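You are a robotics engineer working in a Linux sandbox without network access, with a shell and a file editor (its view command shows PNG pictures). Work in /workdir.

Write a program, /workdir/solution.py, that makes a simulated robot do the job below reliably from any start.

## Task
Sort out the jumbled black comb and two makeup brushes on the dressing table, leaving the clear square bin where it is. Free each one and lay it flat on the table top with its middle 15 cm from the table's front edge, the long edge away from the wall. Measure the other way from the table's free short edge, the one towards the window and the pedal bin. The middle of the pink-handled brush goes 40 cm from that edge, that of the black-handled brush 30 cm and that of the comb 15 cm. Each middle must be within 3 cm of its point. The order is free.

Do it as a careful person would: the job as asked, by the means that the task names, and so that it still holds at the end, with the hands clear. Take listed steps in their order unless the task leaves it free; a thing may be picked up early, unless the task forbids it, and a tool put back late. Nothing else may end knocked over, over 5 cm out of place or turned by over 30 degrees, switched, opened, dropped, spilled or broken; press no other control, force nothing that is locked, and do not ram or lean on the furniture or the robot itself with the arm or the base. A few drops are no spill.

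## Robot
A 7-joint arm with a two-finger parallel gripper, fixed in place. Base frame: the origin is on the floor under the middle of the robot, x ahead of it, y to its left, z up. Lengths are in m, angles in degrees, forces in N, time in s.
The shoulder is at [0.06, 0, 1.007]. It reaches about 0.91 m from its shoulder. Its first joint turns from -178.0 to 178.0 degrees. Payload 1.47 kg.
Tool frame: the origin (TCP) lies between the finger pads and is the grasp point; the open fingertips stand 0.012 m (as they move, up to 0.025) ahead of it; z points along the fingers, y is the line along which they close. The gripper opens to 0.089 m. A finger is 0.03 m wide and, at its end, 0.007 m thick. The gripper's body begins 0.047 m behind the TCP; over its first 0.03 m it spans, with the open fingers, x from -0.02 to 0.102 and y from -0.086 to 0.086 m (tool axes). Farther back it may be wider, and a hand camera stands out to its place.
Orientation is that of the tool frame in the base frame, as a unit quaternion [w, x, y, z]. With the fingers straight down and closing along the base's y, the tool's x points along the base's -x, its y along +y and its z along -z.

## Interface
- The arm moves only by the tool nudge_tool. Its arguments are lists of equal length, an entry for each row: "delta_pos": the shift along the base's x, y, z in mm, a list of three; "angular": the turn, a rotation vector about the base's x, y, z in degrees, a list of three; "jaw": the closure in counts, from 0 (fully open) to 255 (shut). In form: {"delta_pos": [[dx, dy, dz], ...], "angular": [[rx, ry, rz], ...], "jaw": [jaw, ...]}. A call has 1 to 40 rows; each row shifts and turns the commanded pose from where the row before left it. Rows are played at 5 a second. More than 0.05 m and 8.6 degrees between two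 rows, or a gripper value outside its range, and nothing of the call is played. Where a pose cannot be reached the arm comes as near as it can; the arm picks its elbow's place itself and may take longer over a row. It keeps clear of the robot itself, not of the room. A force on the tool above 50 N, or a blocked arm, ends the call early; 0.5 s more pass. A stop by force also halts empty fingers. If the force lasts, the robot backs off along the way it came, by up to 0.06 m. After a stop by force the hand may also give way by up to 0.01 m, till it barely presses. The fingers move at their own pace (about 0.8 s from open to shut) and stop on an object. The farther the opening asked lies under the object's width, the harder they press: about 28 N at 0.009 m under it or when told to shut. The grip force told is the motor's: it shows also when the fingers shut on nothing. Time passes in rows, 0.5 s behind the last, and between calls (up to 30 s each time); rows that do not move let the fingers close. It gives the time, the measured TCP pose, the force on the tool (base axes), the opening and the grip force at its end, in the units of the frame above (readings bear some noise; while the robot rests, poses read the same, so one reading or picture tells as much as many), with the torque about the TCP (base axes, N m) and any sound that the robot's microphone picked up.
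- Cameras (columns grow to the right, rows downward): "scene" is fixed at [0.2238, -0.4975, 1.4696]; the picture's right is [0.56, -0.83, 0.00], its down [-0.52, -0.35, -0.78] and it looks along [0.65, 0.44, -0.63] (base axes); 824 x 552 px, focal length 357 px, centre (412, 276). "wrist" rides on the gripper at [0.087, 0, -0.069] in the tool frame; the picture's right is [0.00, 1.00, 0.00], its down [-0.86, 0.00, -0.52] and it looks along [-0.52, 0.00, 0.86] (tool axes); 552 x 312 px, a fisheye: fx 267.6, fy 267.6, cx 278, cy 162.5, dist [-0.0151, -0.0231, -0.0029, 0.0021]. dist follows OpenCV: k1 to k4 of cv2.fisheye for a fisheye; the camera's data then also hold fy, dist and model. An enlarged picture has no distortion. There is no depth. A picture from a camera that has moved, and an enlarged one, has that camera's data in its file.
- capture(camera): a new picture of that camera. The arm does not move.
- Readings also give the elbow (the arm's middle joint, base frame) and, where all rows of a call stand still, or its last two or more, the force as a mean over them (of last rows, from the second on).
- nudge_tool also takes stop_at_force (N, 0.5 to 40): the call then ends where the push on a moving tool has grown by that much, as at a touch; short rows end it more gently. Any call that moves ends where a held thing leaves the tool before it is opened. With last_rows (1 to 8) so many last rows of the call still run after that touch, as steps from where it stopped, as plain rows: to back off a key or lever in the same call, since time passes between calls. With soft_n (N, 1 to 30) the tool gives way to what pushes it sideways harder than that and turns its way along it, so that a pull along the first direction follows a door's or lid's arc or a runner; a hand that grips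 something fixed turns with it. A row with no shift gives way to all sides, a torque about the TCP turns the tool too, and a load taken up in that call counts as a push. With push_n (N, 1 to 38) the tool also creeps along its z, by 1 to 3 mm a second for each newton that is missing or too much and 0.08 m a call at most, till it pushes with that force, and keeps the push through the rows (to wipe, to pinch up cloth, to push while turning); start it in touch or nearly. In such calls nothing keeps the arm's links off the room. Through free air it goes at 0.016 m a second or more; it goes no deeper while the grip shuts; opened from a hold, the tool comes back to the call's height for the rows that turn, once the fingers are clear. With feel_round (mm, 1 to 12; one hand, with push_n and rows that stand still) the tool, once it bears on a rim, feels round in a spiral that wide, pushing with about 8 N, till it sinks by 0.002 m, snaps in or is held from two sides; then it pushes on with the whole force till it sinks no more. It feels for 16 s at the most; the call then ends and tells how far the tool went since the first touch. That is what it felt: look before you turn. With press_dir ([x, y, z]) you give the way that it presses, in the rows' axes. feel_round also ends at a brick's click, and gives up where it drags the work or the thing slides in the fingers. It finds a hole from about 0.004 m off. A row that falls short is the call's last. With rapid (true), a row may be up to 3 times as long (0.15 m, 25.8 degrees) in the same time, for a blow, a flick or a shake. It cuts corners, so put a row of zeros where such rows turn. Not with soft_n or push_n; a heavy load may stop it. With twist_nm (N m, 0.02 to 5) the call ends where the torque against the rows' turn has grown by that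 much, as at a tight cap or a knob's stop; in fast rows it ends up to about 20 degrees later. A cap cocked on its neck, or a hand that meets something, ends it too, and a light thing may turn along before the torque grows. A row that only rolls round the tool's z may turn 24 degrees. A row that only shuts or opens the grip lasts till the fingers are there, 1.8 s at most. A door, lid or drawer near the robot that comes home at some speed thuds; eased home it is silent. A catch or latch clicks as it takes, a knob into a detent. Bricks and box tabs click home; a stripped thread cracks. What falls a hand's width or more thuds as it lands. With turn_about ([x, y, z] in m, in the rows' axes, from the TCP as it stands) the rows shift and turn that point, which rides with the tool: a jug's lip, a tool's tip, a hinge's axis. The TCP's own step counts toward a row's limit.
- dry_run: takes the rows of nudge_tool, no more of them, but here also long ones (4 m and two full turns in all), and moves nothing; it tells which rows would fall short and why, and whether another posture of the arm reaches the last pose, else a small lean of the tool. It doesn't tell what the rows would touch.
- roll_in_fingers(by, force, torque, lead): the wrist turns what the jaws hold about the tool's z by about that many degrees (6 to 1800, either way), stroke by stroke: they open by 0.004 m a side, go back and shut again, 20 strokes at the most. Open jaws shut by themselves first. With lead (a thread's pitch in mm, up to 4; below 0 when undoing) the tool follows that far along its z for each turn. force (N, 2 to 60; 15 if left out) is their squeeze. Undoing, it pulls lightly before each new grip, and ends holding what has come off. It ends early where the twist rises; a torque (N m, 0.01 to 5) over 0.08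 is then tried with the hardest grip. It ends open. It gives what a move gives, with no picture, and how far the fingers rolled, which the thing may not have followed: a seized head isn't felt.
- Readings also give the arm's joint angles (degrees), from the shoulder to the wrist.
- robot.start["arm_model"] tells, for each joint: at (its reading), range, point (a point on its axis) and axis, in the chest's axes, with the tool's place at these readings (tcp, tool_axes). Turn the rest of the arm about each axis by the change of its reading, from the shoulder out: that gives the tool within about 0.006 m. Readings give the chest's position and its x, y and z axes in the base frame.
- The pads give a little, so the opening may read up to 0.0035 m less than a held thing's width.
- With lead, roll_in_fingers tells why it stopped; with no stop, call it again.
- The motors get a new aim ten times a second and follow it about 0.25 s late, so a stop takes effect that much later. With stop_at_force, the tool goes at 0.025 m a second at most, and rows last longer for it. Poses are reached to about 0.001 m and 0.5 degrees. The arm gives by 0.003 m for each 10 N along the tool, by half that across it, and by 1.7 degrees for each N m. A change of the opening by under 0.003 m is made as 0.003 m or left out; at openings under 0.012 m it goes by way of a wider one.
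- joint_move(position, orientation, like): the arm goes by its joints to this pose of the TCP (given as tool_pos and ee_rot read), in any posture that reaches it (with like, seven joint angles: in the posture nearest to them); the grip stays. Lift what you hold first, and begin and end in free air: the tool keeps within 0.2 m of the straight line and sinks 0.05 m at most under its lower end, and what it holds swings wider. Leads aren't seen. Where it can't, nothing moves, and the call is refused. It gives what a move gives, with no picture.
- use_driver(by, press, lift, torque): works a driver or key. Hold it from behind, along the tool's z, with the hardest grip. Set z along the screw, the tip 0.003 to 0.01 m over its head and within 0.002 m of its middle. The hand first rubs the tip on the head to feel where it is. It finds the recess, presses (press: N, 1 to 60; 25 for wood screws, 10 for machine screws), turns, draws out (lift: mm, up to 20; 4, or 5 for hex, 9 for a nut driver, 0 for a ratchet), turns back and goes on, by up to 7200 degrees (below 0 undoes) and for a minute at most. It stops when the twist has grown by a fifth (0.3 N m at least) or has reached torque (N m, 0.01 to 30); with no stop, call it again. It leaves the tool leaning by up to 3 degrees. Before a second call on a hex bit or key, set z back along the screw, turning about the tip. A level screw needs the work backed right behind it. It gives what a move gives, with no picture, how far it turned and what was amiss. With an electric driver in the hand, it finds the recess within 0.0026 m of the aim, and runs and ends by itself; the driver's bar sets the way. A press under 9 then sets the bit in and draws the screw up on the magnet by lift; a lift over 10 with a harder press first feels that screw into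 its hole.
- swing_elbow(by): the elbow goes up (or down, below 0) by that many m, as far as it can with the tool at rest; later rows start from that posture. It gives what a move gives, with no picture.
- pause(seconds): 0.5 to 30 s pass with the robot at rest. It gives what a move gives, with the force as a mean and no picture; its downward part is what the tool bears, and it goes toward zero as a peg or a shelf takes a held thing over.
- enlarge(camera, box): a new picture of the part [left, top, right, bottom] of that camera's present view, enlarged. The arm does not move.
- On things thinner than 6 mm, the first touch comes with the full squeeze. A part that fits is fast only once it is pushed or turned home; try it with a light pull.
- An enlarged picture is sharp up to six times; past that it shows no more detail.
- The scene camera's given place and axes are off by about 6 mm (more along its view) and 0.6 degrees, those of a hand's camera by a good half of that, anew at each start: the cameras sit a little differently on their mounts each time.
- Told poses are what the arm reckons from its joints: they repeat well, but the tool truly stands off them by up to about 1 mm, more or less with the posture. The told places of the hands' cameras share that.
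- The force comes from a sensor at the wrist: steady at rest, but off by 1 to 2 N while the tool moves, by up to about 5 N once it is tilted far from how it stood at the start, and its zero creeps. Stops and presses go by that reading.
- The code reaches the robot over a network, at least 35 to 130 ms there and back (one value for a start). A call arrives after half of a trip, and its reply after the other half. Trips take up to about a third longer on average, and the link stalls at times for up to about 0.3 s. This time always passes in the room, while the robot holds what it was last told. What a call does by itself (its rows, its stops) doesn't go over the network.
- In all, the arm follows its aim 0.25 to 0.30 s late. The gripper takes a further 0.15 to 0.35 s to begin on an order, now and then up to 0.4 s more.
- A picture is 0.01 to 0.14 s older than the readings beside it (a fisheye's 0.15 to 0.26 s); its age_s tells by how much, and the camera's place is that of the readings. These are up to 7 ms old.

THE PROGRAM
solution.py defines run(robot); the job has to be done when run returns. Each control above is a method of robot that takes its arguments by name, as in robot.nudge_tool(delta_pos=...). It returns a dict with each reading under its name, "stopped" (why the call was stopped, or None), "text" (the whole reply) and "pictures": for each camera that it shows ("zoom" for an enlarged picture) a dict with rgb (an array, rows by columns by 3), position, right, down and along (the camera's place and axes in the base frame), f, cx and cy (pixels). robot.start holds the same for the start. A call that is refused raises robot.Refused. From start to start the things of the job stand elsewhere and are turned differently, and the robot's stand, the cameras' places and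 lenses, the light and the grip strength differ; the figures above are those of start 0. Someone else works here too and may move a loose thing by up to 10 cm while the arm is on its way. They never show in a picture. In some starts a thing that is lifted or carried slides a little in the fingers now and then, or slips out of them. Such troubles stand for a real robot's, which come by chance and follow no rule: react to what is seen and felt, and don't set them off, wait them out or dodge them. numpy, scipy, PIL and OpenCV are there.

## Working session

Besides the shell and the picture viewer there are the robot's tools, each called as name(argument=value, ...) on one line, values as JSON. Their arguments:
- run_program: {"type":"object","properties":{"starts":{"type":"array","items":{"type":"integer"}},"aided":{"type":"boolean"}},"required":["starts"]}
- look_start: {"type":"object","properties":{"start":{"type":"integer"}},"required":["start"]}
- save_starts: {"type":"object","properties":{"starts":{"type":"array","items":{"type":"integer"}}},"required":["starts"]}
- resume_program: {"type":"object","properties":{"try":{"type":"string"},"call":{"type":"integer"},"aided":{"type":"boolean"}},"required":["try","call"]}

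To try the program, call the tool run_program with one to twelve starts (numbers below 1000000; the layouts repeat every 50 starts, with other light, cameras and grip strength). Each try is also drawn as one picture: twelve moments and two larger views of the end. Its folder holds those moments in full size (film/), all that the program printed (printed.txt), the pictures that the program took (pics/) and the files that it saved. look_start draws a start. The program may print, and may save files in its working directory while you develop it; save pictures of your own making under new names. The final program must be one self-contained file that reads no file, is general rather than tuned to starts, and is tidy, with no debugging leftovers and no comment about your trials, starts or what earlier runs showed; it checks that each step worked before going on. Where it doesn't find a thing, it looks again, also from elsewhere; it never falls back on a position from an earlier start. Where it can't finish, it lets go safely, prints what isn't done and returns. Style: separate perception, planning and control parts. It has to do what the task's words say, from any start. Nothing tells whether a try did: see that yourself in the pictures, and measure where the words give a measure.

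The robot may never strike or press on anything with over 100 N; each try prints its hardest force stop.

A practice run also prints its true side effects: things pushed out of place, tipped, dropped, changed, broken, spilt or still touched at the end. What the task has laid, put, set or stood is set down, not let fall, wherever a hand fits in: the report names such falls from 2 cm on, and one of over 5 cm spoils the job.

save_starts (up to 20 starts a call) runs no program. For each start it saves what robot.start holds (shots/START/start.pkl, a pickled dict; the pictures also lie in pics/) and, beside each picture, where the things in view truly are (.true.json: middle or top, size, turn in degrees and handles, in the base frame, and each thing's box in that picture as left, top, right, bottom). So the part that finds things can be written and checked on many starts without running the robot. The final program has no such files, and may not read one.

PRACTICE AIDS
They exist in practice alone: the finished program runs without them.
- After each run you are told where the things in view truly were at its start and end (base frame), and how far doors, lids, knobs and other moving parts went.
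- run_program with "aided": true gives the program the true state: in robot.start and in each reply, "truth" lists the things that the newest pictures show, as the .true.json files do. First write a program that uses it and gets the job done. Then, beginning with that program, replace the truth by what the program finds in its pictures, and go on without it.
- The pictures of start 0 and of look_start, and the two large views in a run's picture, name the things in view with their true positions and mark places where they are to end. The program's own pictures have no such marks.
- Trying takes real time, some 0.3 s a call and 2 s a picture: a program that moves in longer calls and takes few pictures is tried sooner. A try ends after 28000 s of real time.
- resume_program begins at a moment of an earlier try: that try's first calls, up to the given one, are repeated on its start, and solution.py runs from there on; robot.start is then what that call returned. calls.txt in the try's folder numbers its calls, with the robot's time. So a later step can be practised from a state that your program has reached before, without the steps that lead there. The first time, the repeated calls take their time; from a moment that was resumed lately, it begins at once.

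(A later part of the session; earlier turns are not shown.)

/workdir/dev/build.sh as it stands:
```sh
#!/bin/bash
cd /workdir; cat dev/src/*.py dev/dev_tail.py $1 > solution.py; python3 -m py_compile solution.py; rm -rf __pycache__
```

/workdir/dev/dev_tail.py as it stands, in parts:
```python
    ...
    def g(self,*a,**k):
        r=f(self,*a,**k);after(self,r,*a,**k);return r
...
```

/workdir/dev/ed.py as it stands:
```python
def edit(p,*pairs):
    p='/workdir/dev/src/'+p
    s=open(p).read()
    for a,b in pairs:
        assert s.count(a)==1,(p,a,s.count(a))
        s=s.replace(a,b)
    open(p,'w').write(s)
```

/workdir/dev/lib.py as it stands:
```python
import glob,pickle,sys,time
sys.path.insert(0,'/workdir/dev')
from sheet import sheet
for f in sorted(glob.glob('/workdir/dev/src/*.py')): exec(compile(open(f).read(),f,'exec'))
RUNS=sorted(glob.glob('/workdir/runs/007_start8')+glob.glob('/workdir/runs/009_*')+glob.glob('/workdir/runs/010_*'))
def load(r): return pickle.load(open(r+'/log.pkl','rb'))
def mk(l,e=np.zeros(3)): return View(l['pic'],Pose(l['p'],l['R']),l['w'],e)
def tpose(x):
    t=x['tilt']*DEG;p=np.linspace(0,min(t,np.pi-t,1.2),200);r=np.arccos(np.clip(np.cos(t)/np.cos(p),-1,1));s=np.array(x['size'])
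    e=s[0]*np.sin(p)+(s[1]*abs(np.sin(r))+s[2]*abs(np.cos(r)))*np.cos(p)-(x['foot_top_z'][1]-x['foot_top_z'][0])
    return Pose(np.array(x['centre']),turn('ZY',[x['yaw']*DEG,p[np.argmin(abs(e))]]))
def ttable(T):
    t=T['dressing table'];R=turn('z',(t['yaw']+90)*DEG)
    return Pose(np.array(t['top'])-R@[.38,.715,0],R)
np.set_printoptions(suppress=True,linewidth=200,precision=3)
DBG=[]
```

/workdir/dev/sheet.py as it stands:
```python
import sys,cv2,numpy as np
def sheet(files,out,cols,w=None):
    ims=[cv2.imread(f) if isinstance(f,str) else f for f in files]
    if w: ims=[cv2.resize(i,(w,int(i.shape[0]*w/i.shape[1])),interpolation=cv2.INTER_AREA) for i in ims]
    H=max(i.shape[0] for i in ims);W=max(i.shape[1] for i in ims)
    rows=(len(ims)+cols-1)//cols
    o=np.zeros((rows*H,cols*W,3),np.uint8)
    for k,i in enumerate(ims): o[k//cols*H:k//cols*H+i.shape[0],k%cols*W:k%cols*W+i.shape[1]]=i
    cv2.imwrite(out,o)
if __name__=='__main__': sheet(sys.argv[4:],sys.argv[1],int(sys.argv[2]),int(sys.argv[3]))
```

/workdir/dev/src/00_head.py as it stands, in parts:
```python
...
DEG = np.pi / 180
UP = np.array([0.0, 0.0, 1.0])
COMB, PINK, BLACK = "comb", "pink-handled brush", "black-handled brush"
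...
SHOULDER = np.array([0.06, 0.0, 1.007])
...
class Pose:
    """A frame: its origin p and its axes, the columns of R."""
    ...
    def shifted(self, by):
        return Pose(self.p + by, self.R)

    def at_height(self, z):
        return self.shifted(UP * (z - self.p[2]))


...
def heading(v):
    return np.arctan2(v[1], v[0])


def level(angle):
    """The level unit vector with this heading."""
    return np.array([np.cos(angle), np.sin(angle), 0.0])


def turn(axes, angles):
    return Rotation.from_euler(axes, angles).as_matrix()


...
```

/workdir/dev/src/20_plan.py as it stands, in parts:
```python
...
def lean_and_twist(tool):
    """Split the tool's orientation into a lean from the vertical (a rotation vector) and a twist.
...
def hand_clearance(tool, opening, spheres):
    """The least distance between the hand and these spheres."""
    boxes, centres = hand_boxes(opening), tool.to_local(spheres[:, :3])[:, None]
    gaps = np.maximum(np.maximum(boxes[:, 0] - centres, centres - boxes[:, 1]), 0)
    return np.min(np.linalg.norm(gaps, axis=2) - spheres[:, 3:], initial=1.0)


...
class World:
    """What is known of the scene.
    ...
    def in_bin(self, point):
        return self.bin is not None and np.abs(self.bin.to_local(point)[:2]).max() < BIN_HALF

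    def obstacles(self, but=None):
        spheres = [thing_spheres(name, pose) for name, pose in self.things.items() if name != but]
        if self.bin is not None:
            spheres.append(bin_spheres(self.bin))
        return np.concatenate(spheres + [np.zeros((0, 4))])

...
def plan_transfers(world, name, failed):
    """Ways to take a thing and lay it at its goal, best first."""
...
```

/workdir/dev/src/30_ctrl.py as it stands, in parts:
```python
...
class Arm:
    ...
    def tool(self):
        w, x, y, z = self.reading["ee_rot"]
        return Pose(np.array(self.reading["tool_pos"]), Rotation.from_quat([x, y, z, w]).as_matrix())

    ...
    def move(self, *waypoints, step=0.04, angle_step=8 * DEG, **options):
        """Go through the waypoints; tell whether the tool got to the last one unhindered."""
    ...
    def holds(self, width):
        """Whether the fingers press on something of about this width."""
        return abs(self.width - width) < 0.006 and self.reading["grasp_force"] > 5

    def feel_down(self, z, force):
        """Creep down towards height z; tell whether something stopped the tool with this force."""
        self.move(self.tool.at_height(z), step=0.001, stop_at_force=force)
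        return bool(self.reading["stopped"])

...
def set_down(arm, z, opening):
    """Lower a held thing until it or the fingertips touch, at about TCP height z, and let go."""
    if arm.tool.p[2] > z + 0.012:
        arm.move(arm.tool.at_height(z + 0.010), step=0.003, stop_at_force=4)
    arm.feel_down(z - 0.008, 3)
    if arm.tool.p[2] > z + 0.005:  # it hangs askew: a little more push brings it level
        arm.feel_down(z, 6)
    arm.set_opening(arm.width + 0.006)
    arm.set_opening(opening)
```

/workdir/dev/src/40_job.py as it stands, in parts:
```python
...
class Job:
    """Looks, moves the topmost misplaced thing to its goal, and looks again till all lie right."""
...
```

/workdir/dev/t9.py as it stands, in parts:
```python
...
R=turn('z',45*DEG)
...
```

```bash
cd /workdir/runs && ls 016_start101; cut -c1-220 016_start101/trace.txt | grep -v '^view'; grep -n -A14 'TRANSFER black' 016_start104/trace.txt | cut -c1-220
```

```text
calls.txt
film
film.png
log.pkl
pics
printed.txt
solution.py
trace.txt
move {} t 1.5 True z 1.1772 off [ 0.1 -0.6 -0.6] w 0.0888 0.1 [0.1, 0.6, -0.6]  
    guess 0.181
    [0.604, 0.843]
move {} t 32.2 True z 1.1243 off [-0.3  0.1  0.8] w 0.0888 0.0 [0.0, 0.1, 0.2]  
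    search [0.571 0.623 0.8138 y35 p-0 r-2] [0.7, 0.7, 0.7]
    search [0.560 0.628 0.7874 y-91 p8 r0] [0.72, 0.72, 0.55]
    search [0.566 0.630 0.7715 y-2 p-6 r-0] [0.6, 0.44, 0.06]
jaw 0.0620 0.062 0.0 [0.0, 0.1, 0.3] 
    comb [0.569 0.624 0.8149 y35 p1 r-0] [0.8, 0.84, 0.76]
    pink-handled brush [0.558 0.628 0.7891 y-91 p7 r0] [0.85, 0.66, 0.77]
    black-handled brush [0.563 0.630 0.7747 y-1 p-4 r-0] [0.61, 0.37, 0.39]
    bin [0.562, 0.63, 0.781] 0.403
move {} t 63.2 True z 0.8826 off [0.5 0.7 0.8] w 0.062 0.0 [0.3, 0.5, 0.0]  
    shows comb 0.795 0.001 0.001 0.008
TRANSFER comb cost 1.7 2.5 held [0.009, -0.0, 0.021] [0.906, 0.0, 0.423] open 0.062 False spare 0.026 0.107 clear 0.0091 rel z 0.7847 lean 24.371
move {'step': 0.004, 'stop_at_force': 5} t 68.0 True z 0.8492 off [-1.1  0.  -0.8] w 0.062 0.0 [0.4, 0.2, 0.1]  
move {'step': 0.002, 'stop_at_force': 4} t 70.8 True z 0.83 off [-0.   0.3 -0. ] w 0.062 0.1 [0.3, 0.3, 0.1]  
jaw 0.0280 0.04 21.8 [0.3, 0.1, 0.1] 
move {'step': 0.005, 'stop_at_force': 12} t 74.0 True z 0.8591 off [ 0.1 -0.1  0.4] w 0.04 22.2 [0.4, 0.0, -0.2]  
move {} t 79.9 True z 0.8039 off [-0.7  0.7 -0.8] w 0.04 21.6 [0.0, 0.6, 0.0]  
move {'step': 0.003, 'stop_at_force': 4} t 81.4 True z 0.7949 off [ 1.1 -0.1  0.2] w 0.04 21.3 [0.0, 0.3, 0.1]  
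move {'step': 0.001, 'stop_at_force': 3} t 84.1 False z 0.7882 off [-0.2  0.1 11.5] w 0.04 22.0 [-0.5, 0.2, 0.6] stopped in row 10: the force on the tool changed by as much  
jaw 0.0460 0.046 0.0 [-0.1, 0.2, 0.1] 
jaw 0.0620 0.062 0.1 [-0.4, 0.3, 0.2] 
move {'step': 0.015} t 88.6 True z 0.8745 off [-0.1 -0.6 -0.3] w 0.062 0.0 [0.5, 0.6, 0.1]  
jaw 0.0888 0.0888 0.0 [0.2, 0.2, 0.2] 
    shows comb 0.944 0.001 0.001 0.010
move {} t 92.6 True z 0.9464 off [ 0.2 -0.2  0.1] w 0.0888 0.1 [-0.2, 0.2, 0.1]  
jaw 0.0360 0.0364 0.0 [0.1, 0.3, 0.3] 
    pink-handled brush [0.558 0.628 0.7886 y-91 p8 r-0] [1.0, 1.0, 0.98]
    black-handled brush [0.562 0.630 0.7731 y-0 p-3 r-0] [0.8, 0.57, 0.74]
    comb [0.664 0.775 0.7804 y-45 p-0 r-7] [0.15, 0.31, 0.2]
    bin [0.562, 0.63, 0.786] 0.462
move {} t 118.6 True z 0.8787 off [ 0.9 -0.3  1.1] w 0.0364 0.0 [0.0, 0.1, 0.7]  
    shows pink-handled brush 0.976 0.001 0.000 -0.006
TRANSFER pink-handled brush cost 3.2 3.7 held [-0.023, -0.0, 0.007] [-0.906, 0.0, -0.423] open 0.036 False spare 0.028 0.155 clear 0.0066 rel z 0.7857 lean 34.173
move {'step': 0.004, 'stop_at_force': 5} t 123.3 True z 0.8261 off [-0.5  0.  -0.4] w 0.0364 0.0 [0.1, 0.2, 0.6]  
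move {'step': 0.002, 'stop_at_force': 4} t 126.0 True z 0.806 off [ 0.5  0.3 -0.5] w 0.0364 0.3 [0.2, 0.2, 0.4]  
jaw 0.0020 0.0136 20.6 [0.2, 0.2, 0.3] 
move {'step': 0.005, 'stop_at_force': 12} t 131.2 True z 0.8752 off [0.5 0.3 0.7] w 0.0136 20.2 [-0.1, 0.5, 0.2]  
move {} t 134.9 True z 0.8044 off [ 0.5 -0.7 -1.3] w 0.0136 20.7 [0.1, 0.4, -0.1]  
move {'step': 0.003, 'stop_at_force': 4} t 136.2 True z 0.7961 off [-0.2 -0.1  0.4] w 0.0136 20.4 [-0.1, 0.3, 0.3]  
move {'step': 0.001, 'stop_at_force': 3} t 138.9 False z 0.789 off [ 0.3  0.  11.3] w 0.0136 21.0 [0.3, 0.2, 0.5] stopped in row 10: the force on the tool changed by as much  
jaw 0.0196 0.0204 0.1 [-0.2, 0.3, 0.4] 
jaw 0.0360 0.0364 0.1 [0.1, 0.4, 0.3] 
move {'step': 0.015} t 143.4 True z 0.8749 off [-0.2  0.1  0.1] w 0.0364 0.1 [-0.2, 0.4, 0.4]  
jaw 0.0888 0.0884 0.0 [-0.1, 0.4, 0.3] 
    shows pink-handled brush 0.907 0.001 0.000 -0.004
move {} t 147.7 True z 0.9434 off [-0.5 -0.2 -0.5] w 0.0884 0.0 [0.0, 0.4, -0.2]  
jaw 0.0362 0.0368 0.0 [-0.2, 0.2, 0.4] 
    black-handled brush [0.562 0.630 0.7733 y-0 p-4 r0] [0.83, 0.67, 0.84]
    comb [0.664 0.775 0.7809 y135 p1 r9] [0.15, 0.32, 0.21]
    pink-handled brush [0.571 0.450 0.8152 y170 p-39 r0] [0.0, 0.71, 0.0]
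    bin [0.562, 0.63, 0.785] 0.463
move {} t 167.4 True z 0.8759 off [-0.7 -0.3 -1.3] w 0.0368 0.1 [-0.1, 0.5, 0.1]  
    shows black-handled brush 0.860 0.003 0.001 0.005
TRANSFER black-handled brush cost 9.7 10.3 held [-0.008, 0.0, 0.019] [0.94, -0.0, 0.342] open 0.036 False spare 0.007 0.155 clear 0.0023 rel z 0.7884 lean 25.690
move {'step': 0.004, 'stop_at_force': 5} t 172.8 True z 0.8141 off [0.  0.2 0.5] w 0.0368 0.1 [-0.1, 0.3, 0.2]  
move {'step': 0.002, 'stop_at_force': 4} t 175.7 True z 0.7951 off [0.2 0.2 1.5] w 0.0368 0.6 [-0.3, 0.0, 3.4]  
jaw 0.0022 0.0156 22.4 [-0.2, -0.2, 3.3] 
move {'step': 0.005, 'stop_at_force': 12} t 180.7 True z 0.8615 off [-0.1 -0.3 -2.1] w 0.0156 22.0 [-0.3, 0.5, -0.2]  
move {} t 185.3 True z 0.8094 off [ 0.5  0.1 -0.6] w 0.0156 22.6 [-0.1, 0.0, -0.3]  
move {'step': 0.003, 'stop_at_force': 4} t 186.8 True z 0.799 off [0.5 0.1 0.6] w 0.0156 22.0 [-0.4, 0.4, -0.2]  
move {'step': 0.001, 'stop_at_force': 3} t 189.8 False z 0.7915 off [-0.1  0.  11.1] w 0.0156 22.0 [0.0, 0.3, 1.4] stopped in row 12: the force on the tool changed by as much  
jaw 0.0216 0.0216 0.1 [-0.1, 0.2, 0.4] 
jaw 0.0362 0.0364 0.0 [-0.4, 0.4, 0.2] 
move {'step': 0.015} t 194.3 True z 0.8748 off [ 0.4 -0.4  0.1] w 0.0364 0.0 [-0.2, 0.1, 0.3]  
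jaw 0.0888 0.0888 0.1 [-0.3, 0.3, 0.2] 
    shows black-handled brush 0.825 0.000 0.003 0.033
move {} t 199.1 True z 1.0014 off [-0.5  0.2  0.4] w 0.0888 0.0 [-0.3, 0.4, 0.5]  
    comb [0.746 0.201 0.7619 y45 p1 r-1] [0.95, 0.79, 0.94]
    pink-handled brush [0.572 0.377 0.7680 y-136 p-4 r0] [1.0, 0.99, 0.93]
    black-handled brush [0.641 0.307 0.7702 y47 p-4 r-0] [0.81, 0.61, 0.71]
    bin [0.634, 0.209, 0.733] 0.037
TABLE [0.746 -0.010 0.7572 y45 p0 r0] mount [-0.001, 0.002, 0.002]
80:TRANSFER black-handled brush cost 6.3 6.7 held [-0.014, -0.0, 0.017] [0.966, -0.0, 0.259] open 0.038 False spare 0.007 0.194 clear 0.0080 rel z 0.7911 lean 21.298
81-move {'step': 0.004, 'stop_at_force': 5} t 165.6 True z 0.8155 off [-0.2  0.2 -0.6] w 0.0381 0.0 [0.5, -0.3, 0.6]  
82-move {'step': 0.002, 'stop_at_force': 4} t 168.2 True z 0.7966 off [0.2 0.3 0.5] w 0.0381 0.0 [0.8, -0.3, 0.6]  
83-jaw 0.0039 0.0177 24.7 [0.6, -0.6, 0.6] 
84-move {'step': 0.005, 'stop_at_force': 12} t 171.2 False z 0.8246 off [ -0.5   0.5 -41.5] w 0.0041 0.0 [0.4, -0.3, 0.4] stopped in row 6: the held thing left the tool; the commande 
85-jaw 0.0379 0.0381 0.0 [0.5, -0.4, 0.3] 
86-move {'step': 0.015} t 174.3 True z 0.881 off [-0.8  0.7  1.5] w 0.0381 0.1 [0.5, -0.7, 0.6]  
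87-jaw 0.0888 0.0887 0.2 [0.8, -0.2, 0.5] 
88-move {} t 176.9 False z 0.9148 off [ -1.   -1.3 -34.2] w 0.0887 0.0 [0.8, -0.4, 0.4]  
89-view 23 t 180.3 [56.3, 28.7, -4.4, 97.8, 13.0, 15.9, 31.6]
90-view 24 t 183.7 [55.3, 28.6, 3.5, 98.2, -11.3, 15.3, -32.9]
91-view 25 t 186.4 [55.3, 43.8, 0.2, 63.1, -0.4, 47.1, 0.3]
92-jaw 0.0379 0.0377 0.1 [0.6, -0.5, 0.4] 
93-    black-handled brush [0.507 0.652 0.7758 y-1 p-4 r-0] [0.86, 0.71, 0.84]
94-    comb [0.594 0.777 0.7733 y-45 p-0 r-4] [0.22, 0.28, 0.19]
--
100:TRANSFER black-handled brush cost 6.6 7.0 held [-0.014, 0.0, 0.017] [0.966, 0.0, 0.259] open 0.038 False spare 0.006 0.194 clear 0.0075 rel z 0.7911 lean 21.601
101-move {'step': 0.004, 'stop_at_force': 5} t 201.5 True z 0.8154 off [ 0.  -0.9 -0.8] w 0.0377 0.0 [0.6, -0.5, 0.5]  
102-move {'step': 0.002, 'stop_at_force': 4} t 204.1 True z 0.7979 off [0.8 0.4 1.7] w 0.0377 0.1 [0.5, -0.3, 0.5]  
103-jaw 0.0039 0.018 25.0 [0.3, -0.1, 0.2] 
104-move {'step': 0.005, 'stop_at_force': 12} t 208.9 True z 0.8666 off [-0.6  0.4  0.6] w 0.018 25.2 [0.4, -0.2, -0.3]  
105-move {} t 213.5 True z 0.8129 off [-0.9 -0.3  0.2] w 0.018 24.9 [0.5, -0.3, 0.1]  
106-move {'step': 0.003, 'stop_at_force': 4} t 215.3 False z 0.8057 off [0.7 0.  4.6] w 0.0 6.1 [-0.6, -1.1, 3.8] stopped in row 4: the force on the tool changed by as much a 
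107-move {'step': 0.001, 'stop_at_force': 3} t 216.4 False z 0.8058 off [-0.8 -0.1 22.7] w 0.0 9.0 [0.7, -0.1, 0.8] stopped in row 3: the force on the tool changed by as much a 
108-move {'step': 0.001, 'stop_at_force': 6} t 218.1 False z 0.8058 off [ 0.4 -0.4 14.7] w 0.0 19.5 [0.3, -0.5, 1.4] stopped in row 5: the force on the tool changed by as much a 
109-jaw 0.0060 0.0071 0.1 [0.5, -0.2, 0.3] 
110-jaw 0.0379 0.0381 0.0 [0.6, -0.5, 0.3] 
111-move {'step': 0.015} t 222.6 True z 0.8768 off [-0.5  0.  -0.2] w 0.0381 0.0 [0.6, -0.5, 0.2]  
112-view 27 t 223.8 [24.4, 19.9, 7.0, 113.3, 4.9, 28.8, -18.7]
113-jaw 0.0888 0.0887 0.0 [0.5, -0.5, 0.3] 
114-    shows black-handled brush 0.754 0.004 0.003 0.028
```

View /workdir/runs/016_start101/film.png

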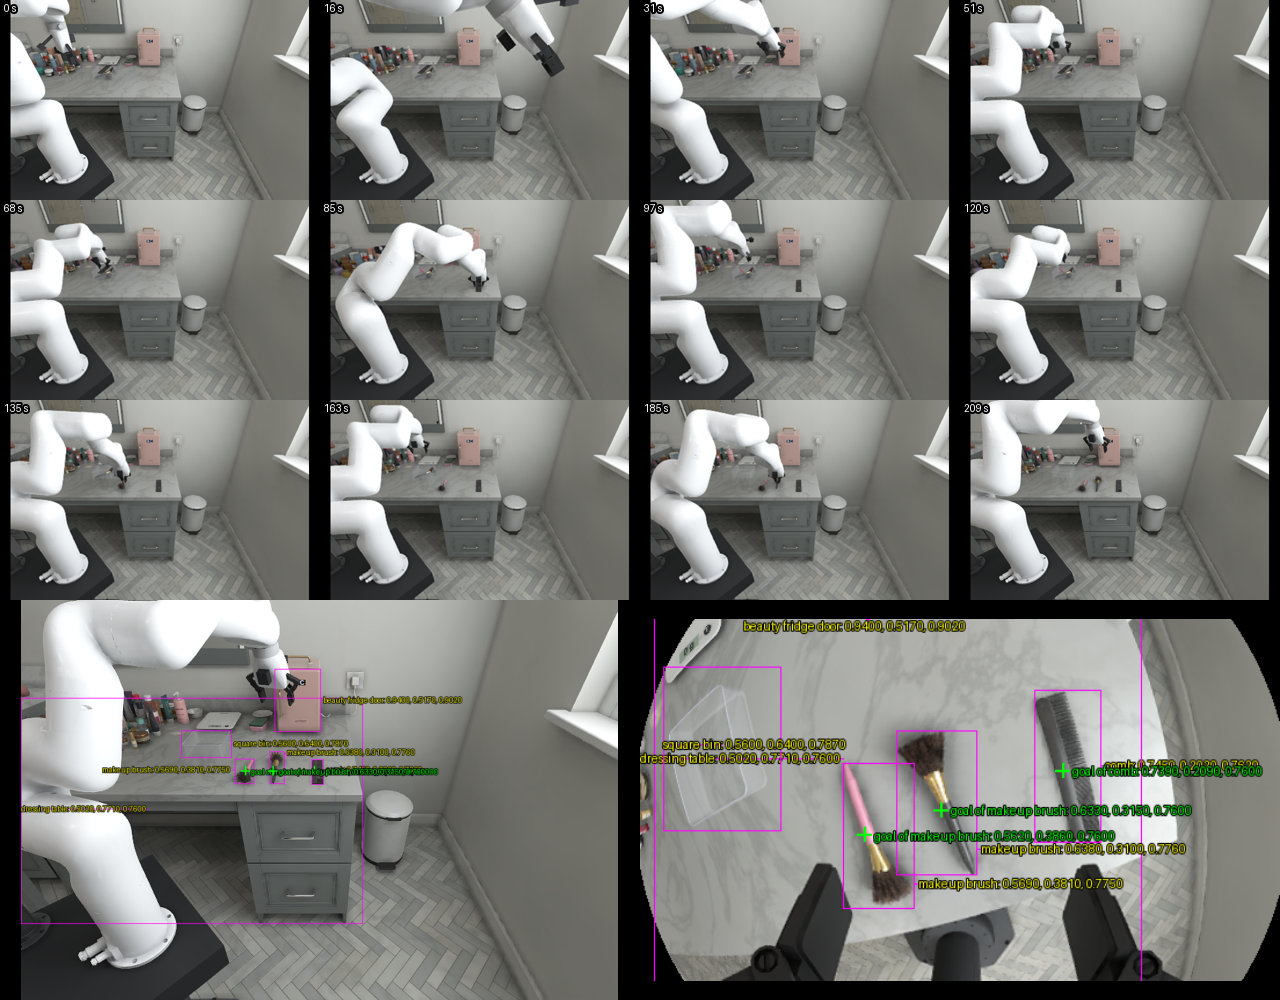

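```bash
cd /workdir/dev && cat > /tmp/e2.py <<'EOF'
import sys; sys.path.insert(0,'/workdir/dev')
from ed import edit
edit('30_ctrl.py',
('''    if arm.tool.p[2] > z + 0.012:
        arm.move(arm.tool.at_height(z + 0.010), step=0.003, stop_at_force=4)
    arm.feel_down(z - 0.008, 3)
    if arm.tool.p[2] > z + 0.005:  # it hangs askew: a little more push brings it level
''','''    width = arm.width
    if arm.tool.p[2] > z + 0.012:
        arm.move(arm.tool.at_height(z + 0.010), step=0.003, stop_at_force=4)
    if arm.holds(width):
        arm.feel_down(z - 0.008, 3)
    if arm.holds(width) and arm.tool.p[2] > z + 0.005:  # it hangs askew: a little more push brings it level
'''))
EOF
python3 /tmp/e2.py; cat > moved_tail.py <<'EOF'

# as if a thing had been moved after it was looked at
_tt=Job.try_transfer;DONE=set();_r=np.random.default_rng(3)
def tt(self,name,c):
    w=self.world
    if name not in DONE:
        DONE.add(name);d={COMB:.09,PINK:.02,BLACK:.1}[name]
        s=-d*w.table.R[:,1];print('DEV believed',name,'shifted',d)
        w.things={n:(p.shifted(s) if w.in_bin(p.p) else p) for n,p in w.things.items()};w.bin=w.bin.shifted(s)
    return _tt(self,name,c)
Job.try_transfer=tt
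EOF
./build.sh dev/moved_tail.py; cat t9.py | head -40
```

```text
exec(open('dev/lib.py').read())
R=turn('z',45*DEG)
def world(sh,b):
    tb=Pose(np.r_[(SHOULDER-R@[*sh,0])[:2],.76],R)
    return World(tb,{},tb@Pose(np.array([*b,0]),np.eye(3)))
def put(w,n,x,y,yaw): w.things[n]=w.table@Pose(np.array([x,y,rest_height(n)]),turn('ZY',[yaw*DEG,rest_pitch(n)]))
if __name__=='__main__':
  for b in ((.2,.575),(.33,.565)):
    for n,yaw in ((COMB,0),(PINK,180),(BLACK,0)):
        out=[]
        for gap in np.arange(.016,.08,.008):
            w=world((-.45,.48),b);put(w,n,b[0]-.02,b[1]-.068-gap-(n==COMB)*.005,yaw);t=time.time()
            T=plan_transfers(w,n,[]);out.append('%.0f:%s'%(gap*1e3,'%.1f'%T[0].cost if T else '-'))
        print(b,n,out,'%.1fs'%(time.time()-t))
  for yaw in (0,180):
    out=[]
    for gap in np.arange(.02,.05,.004):
        w=world((-.45,.48),(.2,.575));put(w,PINK,.15,.4,180);put(w,BLACK,.15,.4+gap,yaw)
        T=plan_transfers(w,BLACK,[]);out.append('%.0f:%s'%(gap*1e3,'%.1f'%T[0].cost if T else '-'))
    print(out)
  for b in ((.2,.575),(.33,.565),(.07,.575)):
    for n,yaw in ((COMB,0),(PINK,180),(BLACK,0),(PINK,175),(BLACK,5)):
        for gap in (.016,.024):
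            w=world((-.45,.48),b);put(w,n,b[0]-.01,b[1]-.068-gap-(n==COMB)*.005,yaw);t=time.time()
            S=plan_shoves(w,n)
            print(b,n,yaw,gap,len(S),S and ('%.1f'%S[0].cost,S[0].shift@R,'clear %.4f'%hand_clearance(S[0].tool,0,w.obstacles(n)),S[0].tool.R[:,2]@R),'%.1fs'%(time.time()-t))
```

run_program(starts=[114,117])

```text
start 114: the program ran to its end; ended at 310 s after 197 calls; force stops 0; side effects: none; picture: runs/017_start114/film.png
truly, at the start (base frame, m): comb middle [0.314, 0.506, 0.816], turned 35.0 degrees; dressing table top [0.466, 0.665, 0.76], turned -45.0 degrees; makeup brush middle [0.302, 0.511, 0.792], turned -89.0 degrees; makeup brush middle [0.307, 0.513, 0.779], turned 0.0 degrees; square bin middle [0.307, 0.513, 0.787], turned -45.0 degrees; lip balm stick cap middle [0.318, 0.757, 0.816], turned -25.0 degrees
truly, at the end (base frame, m): comb middle [0.707, 0.1, 0.762], turned 45.0 degrees; dressing table top [0.466, 0.665, 0.76], turned -45.0 degrees; makeup brush middle [0.535, 0.278, 0.775], turned -133.0 degrees; makeup brush middle [0.602, 0.206, 0.776], turned 46.0 degrees; beauty fridge door middle [0.904, 0.411, 0.902], turned to 0.0 degrees (shut 0.0, open 115.0)
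truly, parts that move: kitchen scale tare button slides from 0 (shut) to 2 (open) mm: -0 at the start, -0 to -0 on the way, -0 at the end; beauty fridge door turns from 0 (shut) to 115 (open) degrees: 0 at the start, 0 to 0 on the way, 0 at the end
DEV believed comb shifted 0.09
DEV believed pink-handled brush shifted 0.02
DEV believed black-handled brush shifted 0.1
The comb and both brushes lie at their places.

start 117: the program ran to its end; ended at 365 s after 236 calls; force stops 0; side effects: none; picture: runs/017_start117/film.png
truly, at the start (base frame, m): comb middle [0.849, 0.04, 0.816], turned -10.0 degrees; dressing table top [0.9, 0.19, 0.76], turned -90.0 degrees; makeup brush middle [0.844, 0.052, 0.792], turned -134.0 degrees; makeup brush middle [0.849, 0.05, 0.779], turned -45.0 degrees
truly, at the end (base frame, m): comb middle [0.672, -0.382, 0.762], turned 0.0 degrees; dressing table top [0.9, 0.19, 0.76], turned -90.0 degrees; makeup brush middle [0.672, -0.128, 0.775], turned -179.0 degrees; makeup brush middle [0.672, -0.235, 0.772], turned 4.0 degrees; beauty fridge door middle [1.03, -0.299, 0.902], turned to 0.0 degrees (shut 0.0, open 115.0); beauty fridge switch middle [1.086, -0.354, 1.041], slid to 0.012 (shut 0.0, open 0.012); square bin middle [0.854, 0.054, 0.787], turned -90.0 degrees
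truly, parts that move: kitchen scale tare button slides from 0 (shut) to 2 (open) mm: -0 at the start, -0 to -0 on the way, -0 at the end; beauty fridge door turns from 0 (shut) to 115 (open) degrees: 0 at the start, 0 to 0 on the way, 0 at the end; beauty fridge switch slides from 0 (shut) to 12 (open) mm: 12 at the start, 12 to 12 on the way, 12 at the end; upper table drawer slides from 0 (shut) to 460 (open) mm: 0 at the start, 0 to 0 on the way, 0 at the end
DEV believed comb shifted 0.09
The comb slipped out of the fingers; looking for it.
DEV believed pink-handled brush shifted 0.02
DEV believed black-handled brush shifted 0.1
The black-handled brush slipped out of the fingers; looking for it.
The comb and both brushes lie at their places.
```

```bash
cd /workdir/runs && cut -c1-200 017_start117/trace.txt | grep -v '^view' | sed -n '8,200p'
```

```text
jaw 0.0620 0.0621 0.0 [-0.3, -0.1, 0.2] 
    comb [0.851 0.040 0.8161 y170 p-0 r-0] [0.7, 0.81, 0.79]
    pink-handled brush [0.847 0.052 0.7877 y-136 p9 r-0] [0.83, 0.66, 0.76]
    black-handled brush [0.851 0.049 0.7761 y-45 p-4 r0] [0.51, 0.28, 0.3]
    bin [0.85, 0.05, 0.004] 0.454
move {} t 56.2 True z 0.8829 off [ 0.2 -0.1  0.9] w 0.0621 0.1 [-0.2, 0.2, 0.3]  
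jaw 0.0888 0.0888 0.0 [0.0, 0.0, 0.1] 
    shows comb 0.012 0.020 0.005 -0.016
move {} t 60.4 True z 0.9476 off [-0.3  0.4 -0.7] w 0.0888 0.0 [0.1, 0.1, 0.5]  
    comb [0.850 0.039 0.8159 y-10 p-0 r1] [0.85, 0.8, 0.64]
    pink-handled brush [0.847 0.051 0.7881 y-136 p8 r0] [0.74, 0.77, 0.83]
    black-handled brush [0.850 0.048 0.7770 y-45 p-3 r0] [0.67, 0.32, 0.18]
    bin [0.85, 0.049, 1.574] 0.408
jaw 0.0620 0.0621 0.1 [-0.2, -0.1, -0.2] 
    comb [0.851 0.040 0.8159 y170 p0 r-1] [0.7, 0.81, 0.78]
    pink-handled brush [0.847 0.052 0.7872 y-136 p8 r-0] [0.85, 0.66, 0.76]
    black-handled brush [0.851 0.049 0.7759 y-45 p-4 r0] [0.54, 0.27, 0.3]
    bin [0.85, 0.049, 1.574] 0.455
move {} t 93.7 True z 0.8832 off [ 0.6 -1.2  1.2] w 0.0621 0.0 [-0.2, -0.2, -0.2]  
    shows comb 0.796 0.003 0.000 -0.007
TRANSFER comb cost 1.3 1.8 held [0.019, 0.0, 0.022] [-0.94, 0.0, -0.342] open 0.062 False spare 0.035 0.090 clear 0.0100 rel z 0.7861 lean 20.147
move {'step': 0.004, 'stop_at_force': 5} t 97.4 True z 0.8508 off [-0.2  0.1  0.4] w 0.0621 0.1 [-0.3, -0.3, 0.1]  
move {'step': 0.002, 'stop_at_force': 4} t 100.4 True z 0.8294 off [-0.4  0.4 -1. ] w 0.0621 0.0 [-0.3, -0.2, -0.2]  
jaw 0.0280 0.04 28.3 [-0.2, -0.1, 0.2] 
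move {'step': 0.005, 'stop_at_force': 12} t 104.7 True z 0.8595 off [-0.5 -0.2 -0.8] w 0.04 28.3 [-0.4, -0.4, -0.3]  
move {} t 108.6 False z 0.8065 off [ 59.9 145.4   0.4] w 0.0281 0.0 [-0.6, -0.3, -0.3] stopped in row 18: the held thing left the tool; the command 
jaw 0.0620 0.0621 0.1 [-0.1, 0.1, -0.1] 
move {'step': 0.015} t 111.5 True z 0.8758 off [ 0.2  0.6 -0.4] w 0.0621 0.0 [-0.7, -0.1, -0.3]  
jaw 0.0888 0.0888 0.0 [-0.3, -0.3, -0.1] 
move {} t 114.3 True z 0.9568 off [-0.2 -0.5  0.2] w 0.0888 0.1 [-0.3, -0.1, -0.2]  
jaw 0.0620 0.0621 0.0 [-0.2, -0.3, -0.2] 
    comb [0.755 -0.185 0.7613 y-4 p-1 r0] [0.97, 0.95, 0.96]
    pink-handled brush None [0.0, 0.0, 0.0]
    black-handled brush None [0.0, 0.0, 0.0]
    bin [0.784, -0.134, 1.509] 0.029
move {} t 129.0 True z 0.8746 off [-0.4 -1.1  0.9] w 0.0621 0.1 [-0.2, -0.3, -0.1]  
    shows comb 0.966 0.001 0.001 -0.003
TRANSFER comb cost 9.2 9.6 held [0.006, 0.0, 0.024] [0.996, 0.0, 0.087] open 0.062 True spare 0.033 0.027 clear 0.0851 rel z 0.7836 lean 5.000
move {'step': 0.004, 'stop_at_force': 5} t 134.4 True z 0.8043 off [-0.4  0.9  0.7] w 0.0621 0.0 [-0.5, -0.3, -0.3]  
move {'step': 0.002, 'stop_at_force': 4} t 137.6 True z 0.7868 off [ 0.1  0.3 -0.8] w 0.0621 0.0 [-0.2, -0.3, -0.2]  
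move {'step': 0.001, 'stop_at_force': 3} t 139.8 False z 0.7822 off [-0.2  0.5  8.1] w 0.0621 0.2 [-0.5, -0.1, 0.7] stopped in row 8: the force on the tool changed by as much a 
move {'step': 0.002} t 140.8 True z 0.7856 off [-0.5 -0.1 -0.1] w 0.0621 0.1 [-0.1, -0.2, 0.0]  
jaw 0.0280 0.04 27.4 [-0.6, 0.1, 2.4] 
move {'step': 0.005, 'stop_at_force': 12} t 143.8 True z 0.803 off [ 0.1  0.1 -0.6] w 0.04 28.1 [-0.2, -0.1, -0.4]  
move {} t 146.8 True z 0.8031 off [-0.1  0.6 -0.5] w 0.04 27.8 [0.0, -0.4, -0.6]  
move {'step': 0.003, 'stop_at_force': 4} t 148.2 True z 0.793 off [-0.6 -1.  -0.6] w 0.04 28.1 [-0.2, -0.3, -0.3]  
move {'step': 0.001, 'stop_at_force': 3} t 150.8 False z 0.7872 off [ 0.   0.1 11.6] w 0.04 28.0 [0.0, -0.1, 0.3] stopped in row 11: the force on the tool changed by as much  
jaw 0.0460 0.0467 0.1 [-0.2, -0.3, -0.3] 
jaw 0.0620 0.0616 0.1 [-0.1, -0.2, -0.3] 
move {'step': 0.015} t 155.2 True z 0.8729 off [ 0.4  0.4 -0.8] w 0.0616 0.1 [-0.1, -0.2, -0.7]  
jaw 0.0888 0.0888 0.0 [0.0, -0.3, -0.3] 
    shows comb 0.984 0.000 0.000 0.008
move {} t 158.6 True z 0.9505 off [0.4 0.2 0. ] w 0.0888 0.3 [-0.1, -0.3, -0.5]  
jaw 0.0360 0.0361 0.0 [-0.1, -0.3, -0.3] 
    pink-handled brush [0.846 0.051 0.7884 y-136 p8 r0] [1.0, 1.0, 0.98]
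    black-handled brush [0.851 0.049 0.7759 y-45 p-4 r-0] [0.75, 0.57, 0.67]
    comb [1.021 0.082 0.7758 y-90 p-1 r-6] [0.24, 0.3, 0.19]
    bin [0.85, 0.049, 0.006] 0.530
move {} t 178.4 True z 0.8814 off [0.2 1.1 2.1] w 0.0361 0.0 [-0.2, -0.2, 0.5]  
jaw 0.0888 0.0883 0.1 [-0.1, 0.0, 0.0] 
    shows pink-handled brush 0.718 0.012 0.013 0.036
move {} t 182.0 True z 0.9506 off [-0.5  0.  -0.1] w 0.0883 0.1 [-0.1, -0.2, -0.5]  
jaw 0.0360 0.0363 0.1 [0.0, 0.2, -0.3] 
    pink-handled brush [0.846 0.051 0.7880 y-136 p8 r0] [1.0, 1.0, 0.97]
    black-handled brush [0.851 0.049 0.7754 y-45 p-4 r-0] [0.77, 0.55, 0.7]
    comb [1.020 0.080 0.7748 y-92 p-3 r-1] [0.24, 0.29, 0.18]
    bin [0.85, 0.049, 0.003] 0.557
move {} t 203.3 True z 0.8791 off [ 0.2 -0.4 -0.3] w 0.0363 0.0 [-0.2, -0.2, -0.4]  
    shows pink-handled brush 0.967 0.001 0.001 0.031
TRANSFER pink-handled brush cost 2.8 3.1 held [-0.027, -0.0, 0.012] [-0.94, -0.0, -0.342] open 0.036 False spare 0.030 0.142 clear 0.0089 rel z 0.7890 lean 29.918
move {'step': 0.004, 'stop_at_force': 5} t 207.7 True z 0.8315 off [0.2 0.1 0.4] w 0.0363 0.1 [0.0, -0.1, -0.2]  
move {'step': 0.002, 'stop_at_force': 4} t 210.5 True z 0.8106 off [ 0.2  0.  -0.5] w 0.0363 0.1 [0.0, -0.1, -0.1]  
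jaw 0.0020 0.0136 25.4 [0.0, 0.1, -0.2] 
move {'step': 0.005, 'stop_at_force': 12} t 215.5 True z 0.8827 off [0.2 0.4 0.7] w 0.0136 25.3 [0.1, -0.1, -0.5]  
move {} t 219.3 True z 0.8104 off [ 0.1 -0.3 -0.2] w 0.0136 25.9 [-0.1, -0.4, -0.4]  
move {'step': 0.003, 'stop_at_force': 4} t 220.7 True z 0.7992 off [-0.2  0.2  0.2] w 0.0136 25.6 [0.2, 0.1, -0.5]  
move {'step': 0.001, 'stop_at_force': 3} t 223.9 False z 0.7889 off [ 0.3 -0.4  7.9] w 0.0136 25.7 [-0.2, -0.2, 0.7] stopped in row 13: the force on the tool changed by as much  
jaw 0.0196 0.0205 0.0 [-0.1, -0.1, -0.3] 
jaw 0.0360 0.0363 0.0 [-0.1, -0.2, -0.3] 
move {'step': 0.015} t 228.1 True z 0.8758 off [-0.6 -0.1 -0.2] w 0.0363 0.0 [-0.2, -0.1, -0.2]  
jaw 0.0888 0.0888 0.0 [0.0, -0.3, -0.2] 
    shows pink-handled brush 0.915 0.001 0.002 0.004
move {} t 231.9 True z 0.9489 off [0.2 0.  0.6] w 0.0888 0.2 [0.1, -0.1, 0.0]  
jaw 0.0362 0.0368 0.0 [-0.2, 0.1, -0.3] 
    black-handled brush [0.851 0.049 0.7756 y-45 p-4 r-0] [0.8, 0.71, 0.79]
    comb [1.022 0.083 0.7756 y90 p1 r7] [0.26, 0.32, 0.2]
    pink-handled brush [0.707 -0.079 0.8190 y139 p-35 r0] [0.0, 0.7, -0.01]
    bin [0.85, 0.049, 0.005] 0.577
move {} t 250.2 True z 0.8778 off [ 0.2 -0.7 -1.2] w 0.0368 0.1 [-0.2, -0.1, -0.5]  
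jaw 0.0888 0.0888 0.1 [-0.1, 0.1, -0.2] 
    shows black-handled brush 0.017 0.021 0.004 -0.210
move {} t 254.0 True z 0.9487 off [-0.4 -0.4  0.2] w 0.0888 0.1 [0.0, 0.0, -0.5]  
    black-handled brush [0.850 0.049 0.7752 y-45 p-4 r0] [0.86, 0.68, 0.75]
    pink-handled brush [0.674 -0.131 0.7709 y-180 p-5 r0] [0.61, 0.79, 0.79]
    comb [1.005 0.077 0.8066 y-69 p33 r-5] [0.11, 0.18, 0.23]
    bin [0.85, 0.049, 0.004] 0.512
jaw 0.0362 0.0363 0.1 [0.2, 0.1, -0.3] 
    black-handled brush [0.851 0.050 0.7753 y-45 p-4 r0] [0.82, 0.7, 0.78]
    comb [1.021 0.077 0.7800 y-92 p-3 r-14] [0.3, 0.28, 0.2]
    pink-handled brush [0.692 -0.070 0.8365 y155 p-30 r0] [0.0, 0.72, 0.0]
    bin [0.85, 0.049, 0.006] 0.531
move {} t 287.5 True z 0.8775 off [-0.2 -0.6 -0.8] w 0.0363 0.0 [-0.3, 0.2, -0.7]  
    shows black-handled brush 0.821 0.000 0.001 -0.005
TRANSFER black-handled brush cost 5.1 5.5 held [-0.005, -0.0, 0.019] [0.966, 0.0, 0.259] open 0.036 False spare 0.014 0.140 clear 0.0057 rel z 0.7892 lean 21.515
move {'step': 0.004, 'stop_at_force': 5} t 292.5 True z 0.8155 off [-0.4 -0.5  0.6] w 0.0363 0.1 [0.0, 0.0, -0.4]  
move {'step': 0.002, 'stop_at_force': 4} t 295.3 True z 0.7954 off [ 0.2 -0.4  0.5] w 0.0363 0.2 [0.0, 0.2, 0.3]  
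jaw 0.0022 0.0161 27.7 [0.2, -0.1, 0.1] 
move {'step': 0.005, 'stop_at_force': 12} t 300.1 True z 0.8632 off [ 0.  -0.3 -0.8] w 0.0161 28.0 [0.0, -0.1, -0.7]  
move {} t 303.2 False z 0.8399 off [ 68.8 108.2  29.1] w 0.0028 0.1 [0.3, 0.2, -0.4] stopped in row 12: the held thing left the tool; the command 
jaw 0.0362 0.0368 0.0 [0.2, -0.1, -0.3] 
move {'step': 0.015} t 306.0 True z 0.8896 off [-0.5  0.3  0.1] w 0.0368 0.1 [0.2, 0.0, -0.3]  
jaw 0.0888 0.0888 0.0 [0.1, 0.0, -0.3] 
move {} t 308.6 True z 0.9556 off [ 0.2  0.2 -0.7] w 0.0888 0.1 [0.4, 0.1, -0.8]  
jaw 0.0362 0.0361 0.1 [0.3, -0.1, -0.3] 
    pink-handled brush [0.673 -0.131 0.7702 y-180 p-4 r0] [0.92, 0.93, 0.82]
    black-handled brush [0.725 -0.083 0.7714 y-29 p-4 r-0] [0.72, 0.57, 0.7]
    comb [0.730 -0.075 0.7698 y152 p2 r-6] [0.08, 0.26, 0.27]
    bin [0.854, 0.039, 0.003] 0.086
move {} t 327.4 True z 0.8736 off [ 0.3 -0.1  0.5] w 0.0361 0.0 [0.5, -0.3, -0.1]  
    shows black-handled brush 0.796 0.002 0.002 -0.015
TRANSFER black-handled brush cost 0.7 0.7 held [0.015, 0.0, 0.017] [0.996, 0.0, -0.087] open 0.036 False spare 0.061 0.076 clear 0.0168 rel z 0.7871 lean 1.500
move {'step': 0.004, 'stop_at_force': 5} t 332.6 True z 0.8066 off [ 0.   0.3 -0.5] w 0.0361 0.1 [0.3, -0.1, -0.4]  
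move {'step': 0.002, 'stop_at_force': 4} t 335.2 True z 0.7862 off [ 0.1  0.6 -0.9] w 0.0361 0.0 [0.5, -0.2, -0.3]  
jaw 0.0022 0.014 28.1 [0.4, -0.1, -0.1] 
move {'step': 0.005, 'stop_at_force': 12} t 339.4 True z 0.8372 off [ 0.4 -1.2 -0. ] w 0.014 27.9 [0.4, -0.1, -0.6]  
move {} t 342.0 True z 0.8079 off [-0.1  1.  -0.8] w 0.014 28.3 [0.5, 0.2, -0.9]  
move {'step': 0.003, 'stop_at_force': 4} t 343.4 True z 0.7978 off [-0.1 -0.4  0.7] w 0.014 28.1 [0.2, 0.0, -0.7]  
move {'step': 0.001, 'stop_at_force': 3} t 347.0 False z 0.7862 off [ 0.5 -0.3  7.1] w 0.014 28.0 [0.0, -0.2, -0.1] stopped in row 15: the force on the tool changed by as much  
jaw 0.0200 0.0205 0.1 [0.2, -0.2, -0.3] 
jaw 0.0362 0.0363 0.0 [0.3, -0.1, -0.5] 
move {'step': 0.015} t 351.7 True z 0.8729 off [-0.2  0.3 -0.2] w 0.0363 0.1 [0.3, -0.2, -0.6]  
jaw 0.0888 0.0888 0.0 [0.2, 0.0, -0.4] 
    shows black-handled brush 0.773 0.001 0.003 -0.013
move {} t 355.9 True z 1.0026 off [-0.3  0.1 -0.4] w 0.0888 0.0 [0.3, -0.2, -0.5]  
    comb [0.675 -0.380 0.7613 y-180 p0 r2] [0.97, 0.81, 0.95]
    pink-handled brush [0.672 -0.131 0.7700 y-180 p-4 r0] [0.99, 1.0, 0.95]
    black-handled brush [0.673 -0.231 0.7695 y-0 p-4 r-0] [0.82, 0.57, 0.61]
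    bin [0.542, -0.305, 0.094] 0.038
TABLE [0.523 -0.531 0.7585 y0 p0 r0] mount [0.0, -0.0, -0.003]
```

```bash
cd /workdir && cat > dev/t12.py <<'EOF'
exec(open('dev/lib.py').read())
import json
D=[]
for d in sorted(glob.glob('shots/*'),key=lambda s:int(s.split('/')[1])):
    for f in glob.glob(d+'/pics/*scene.true.json'):
        T=json.load(open(f));T=T['things'] if isinstance(T,dict) and 'things' in T else T
        c=[t for t in T if t.get('name')=='comb'];tb=[t for t in T if t.get('name')=='dressing table']
        if c: p=np.array(c[0]['centre']);D.append((round(float(np.linalg.norm((p-SHOULDER)[:2])),3),round(float(heading(p-SHOULDER)/DEG-tb[0]['yaw']-90)),d[6:]))
print(sorted(D))
R=turn('z',45*DEG)
for dist in (.76,.79,.81,.82,.83,.84,.86):
  for bear in (-15,0,10,20):
    b=SHOULDER*(1,1,0)+dist*level((45+bear)*DEG)+.76*UP
    tb=Pose(b-R@[.33,.575,0],R)
    w=World(tb,{COMB:Pose(b+[.007,-.007,.056],turn('z',35*DEG)),PINK:Pose(b+[-.004,-.002,.0285],turn('ZY',[-91*DEG,8*DEG])),BLACK:Pose(b+[0,0,.0148],turn('ZY',[0,-3.7*DEG]))},Pose(b,R))
    out=[]
    for n in (COMB,PINK,BLACK):
        T=plan_transfers(w,n,[])
        if T: g=T[0].grasp;out.append('%.1f cl%.1f lean%.0f'%(T[0].cost,1e3*hand_clearance(g.tool,g.opening,w.obstacles(n)),np.linalg.norm(lean_and_twist(g.tool)[0])/DEG));w.things[n]=T[0].lying
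        else: out.append('-');del w.things[n]
    print(dist,bear,out)
EOF
python3 dev/t12.py
```

```text
[(0.548, 11, '13'), (0.559, 14, '9'), (0.566, 18, '14'), (0.572, 13, '2'), (0.602, 27, '22'), (0.609, 8, '15'), (0.626, 8, '7'), (0.627, 8, '5'), (0.632, 32, '18'), (0.634, 22, '26'), (0.642, 7, '24'), (0.649, 7, '28'), (0.65, 12, '16'), (0.663, 3, '19'), (0.696, 11, '10'), (0.699, 11, '12'), (0.707, 7, '27'), (0.725, 7, '6'), (0.726, 10, '0'), (0.745, 6, '25'), (0.764, 10, '23'), (0.765, 10, '3'), (0.771, 6, '29'), (0.781, 2, '11'), (0.788, 10, '4'), (0.79, 3, '17'), (0.796, 6, '21'), (0.804, 6, '1'), (0.806, 3, '20'), (0.809, 3, '8')]
0.76 -15 ['6.9 cl9.3 lean30', '2.0 cl9.0 lean21', '2.2 cl12.9 lean19']
0.76 0 ['0.9 cl11.2 lean15', '1.8 cl9.0 lean21', '3.1 cl11.3 lean24']
0.76 10 ['0.9 cl11.2 lean15', '1.8 cl11.1 lean25', '3.6 cl10.1 lean13']
0.76 20 ['1.0 cl11.2 lean15', '1.8 cl11.1 lean25', '3.8 cl10.1 lean13']
0.79 -15 ['8.8 cl10.8 lean35', '4.2 cl9.3 lean30', '4.5 cl7.2 lean29']
0.79 0 ['1.7 cl11.3 lean20', '3.0 cl9.3 lean30', '7.0 cl4.1 lean21']
0.79 10 ['1.8 cl8.9 lean20', '2.8 cl13.6 lean30', '8.0 cl4.1 lean21']
0.79 20 ['2.1 cl11.4 lean25', '2.8 cl13.6 lean30', '10.0 cl4.2 lean20']
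0.81 -15 ['10.4 cl10.2 lean40', '5.4 cl6.6 lean34', '7.0 cl6.3 lean29']
0.81 0 ['2.4 cl11.4 lean25', '4.9 cl10.6 lean34', '10.8 cl7.6 lean30']
0.81 10 ['2.6 cl8.8 lean25', '4.2 cl10.6 lean34', '14.6 cl0.4 lean27']
0.81 20 ['3.0 cl10.0 lean25', '4.0 cl10.6 lean34', '14.7 cl0.9 lean24']
0.82 -15 ['11.5 cl10.2 lean40', '6.8 cl6.5 lean38', '9.1 cl6.3 lean29']
0.82 0 ['2.9 cl8.8 lean25', '6.2 cl6.5 lean38', '15.5 cl0.4 lean30']
0.82 10 ['3.1 cl10.0 lean25', '5.5 cl10.6 lean34', '16.8 cl0.4 lean27']
0.82 20 ['3.6 cl9.0 lean30', '4.7 cl6.0 lean28', '17.2 cl0.4 lean27']
0.83 -15 ['12.7 cl9.5 lean45', '8.6 cl6.5 lean38', '11.3 cl0.7 lean29']
0.83 0 ['3.4 cl10.0 lean25', '7.6 cl6.5 lean38', '19.1 cl0.4 lean35']
0.83 10 ['3.6 cl9.0 lean30', '7.1 cl5.6 lean33', '19.6 cl0.4 lean35']
0.83 20 ['4.3 cl9.3 lean30', '5.5 cl5.6 lean33', '-']
0.84 -15 ['14.3 cl9.5 lean45', '14.1 cl3.0 lean34', '14.8 cl1.0 lean34']
0.84 0 ['3.9 cl9.3 lean30', '9.8 cl6.5 lean38', '-']
0.84 10 ['4.2 cl9.3 lean30', '8.6 cl6.3 lean38', '-']
0.84 20 ['5.2 cl11.5 lean30', '6.7 cl5.6 lean33', '-']
0.86 -15 ['18.4 cl4.9 lean45', '-', '-']
0.86 0 ['5.4 cl8.6 lean35', '19.0 cl0.6 lean44', '-']
0.86 10 ['5.8 cl10.8 lean35', '13.2 cl1.8 lean34', '-']
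0.86 20 ['7.1 cl10.2 lean40', '9.8 cl6.3 lean38', '-']
```

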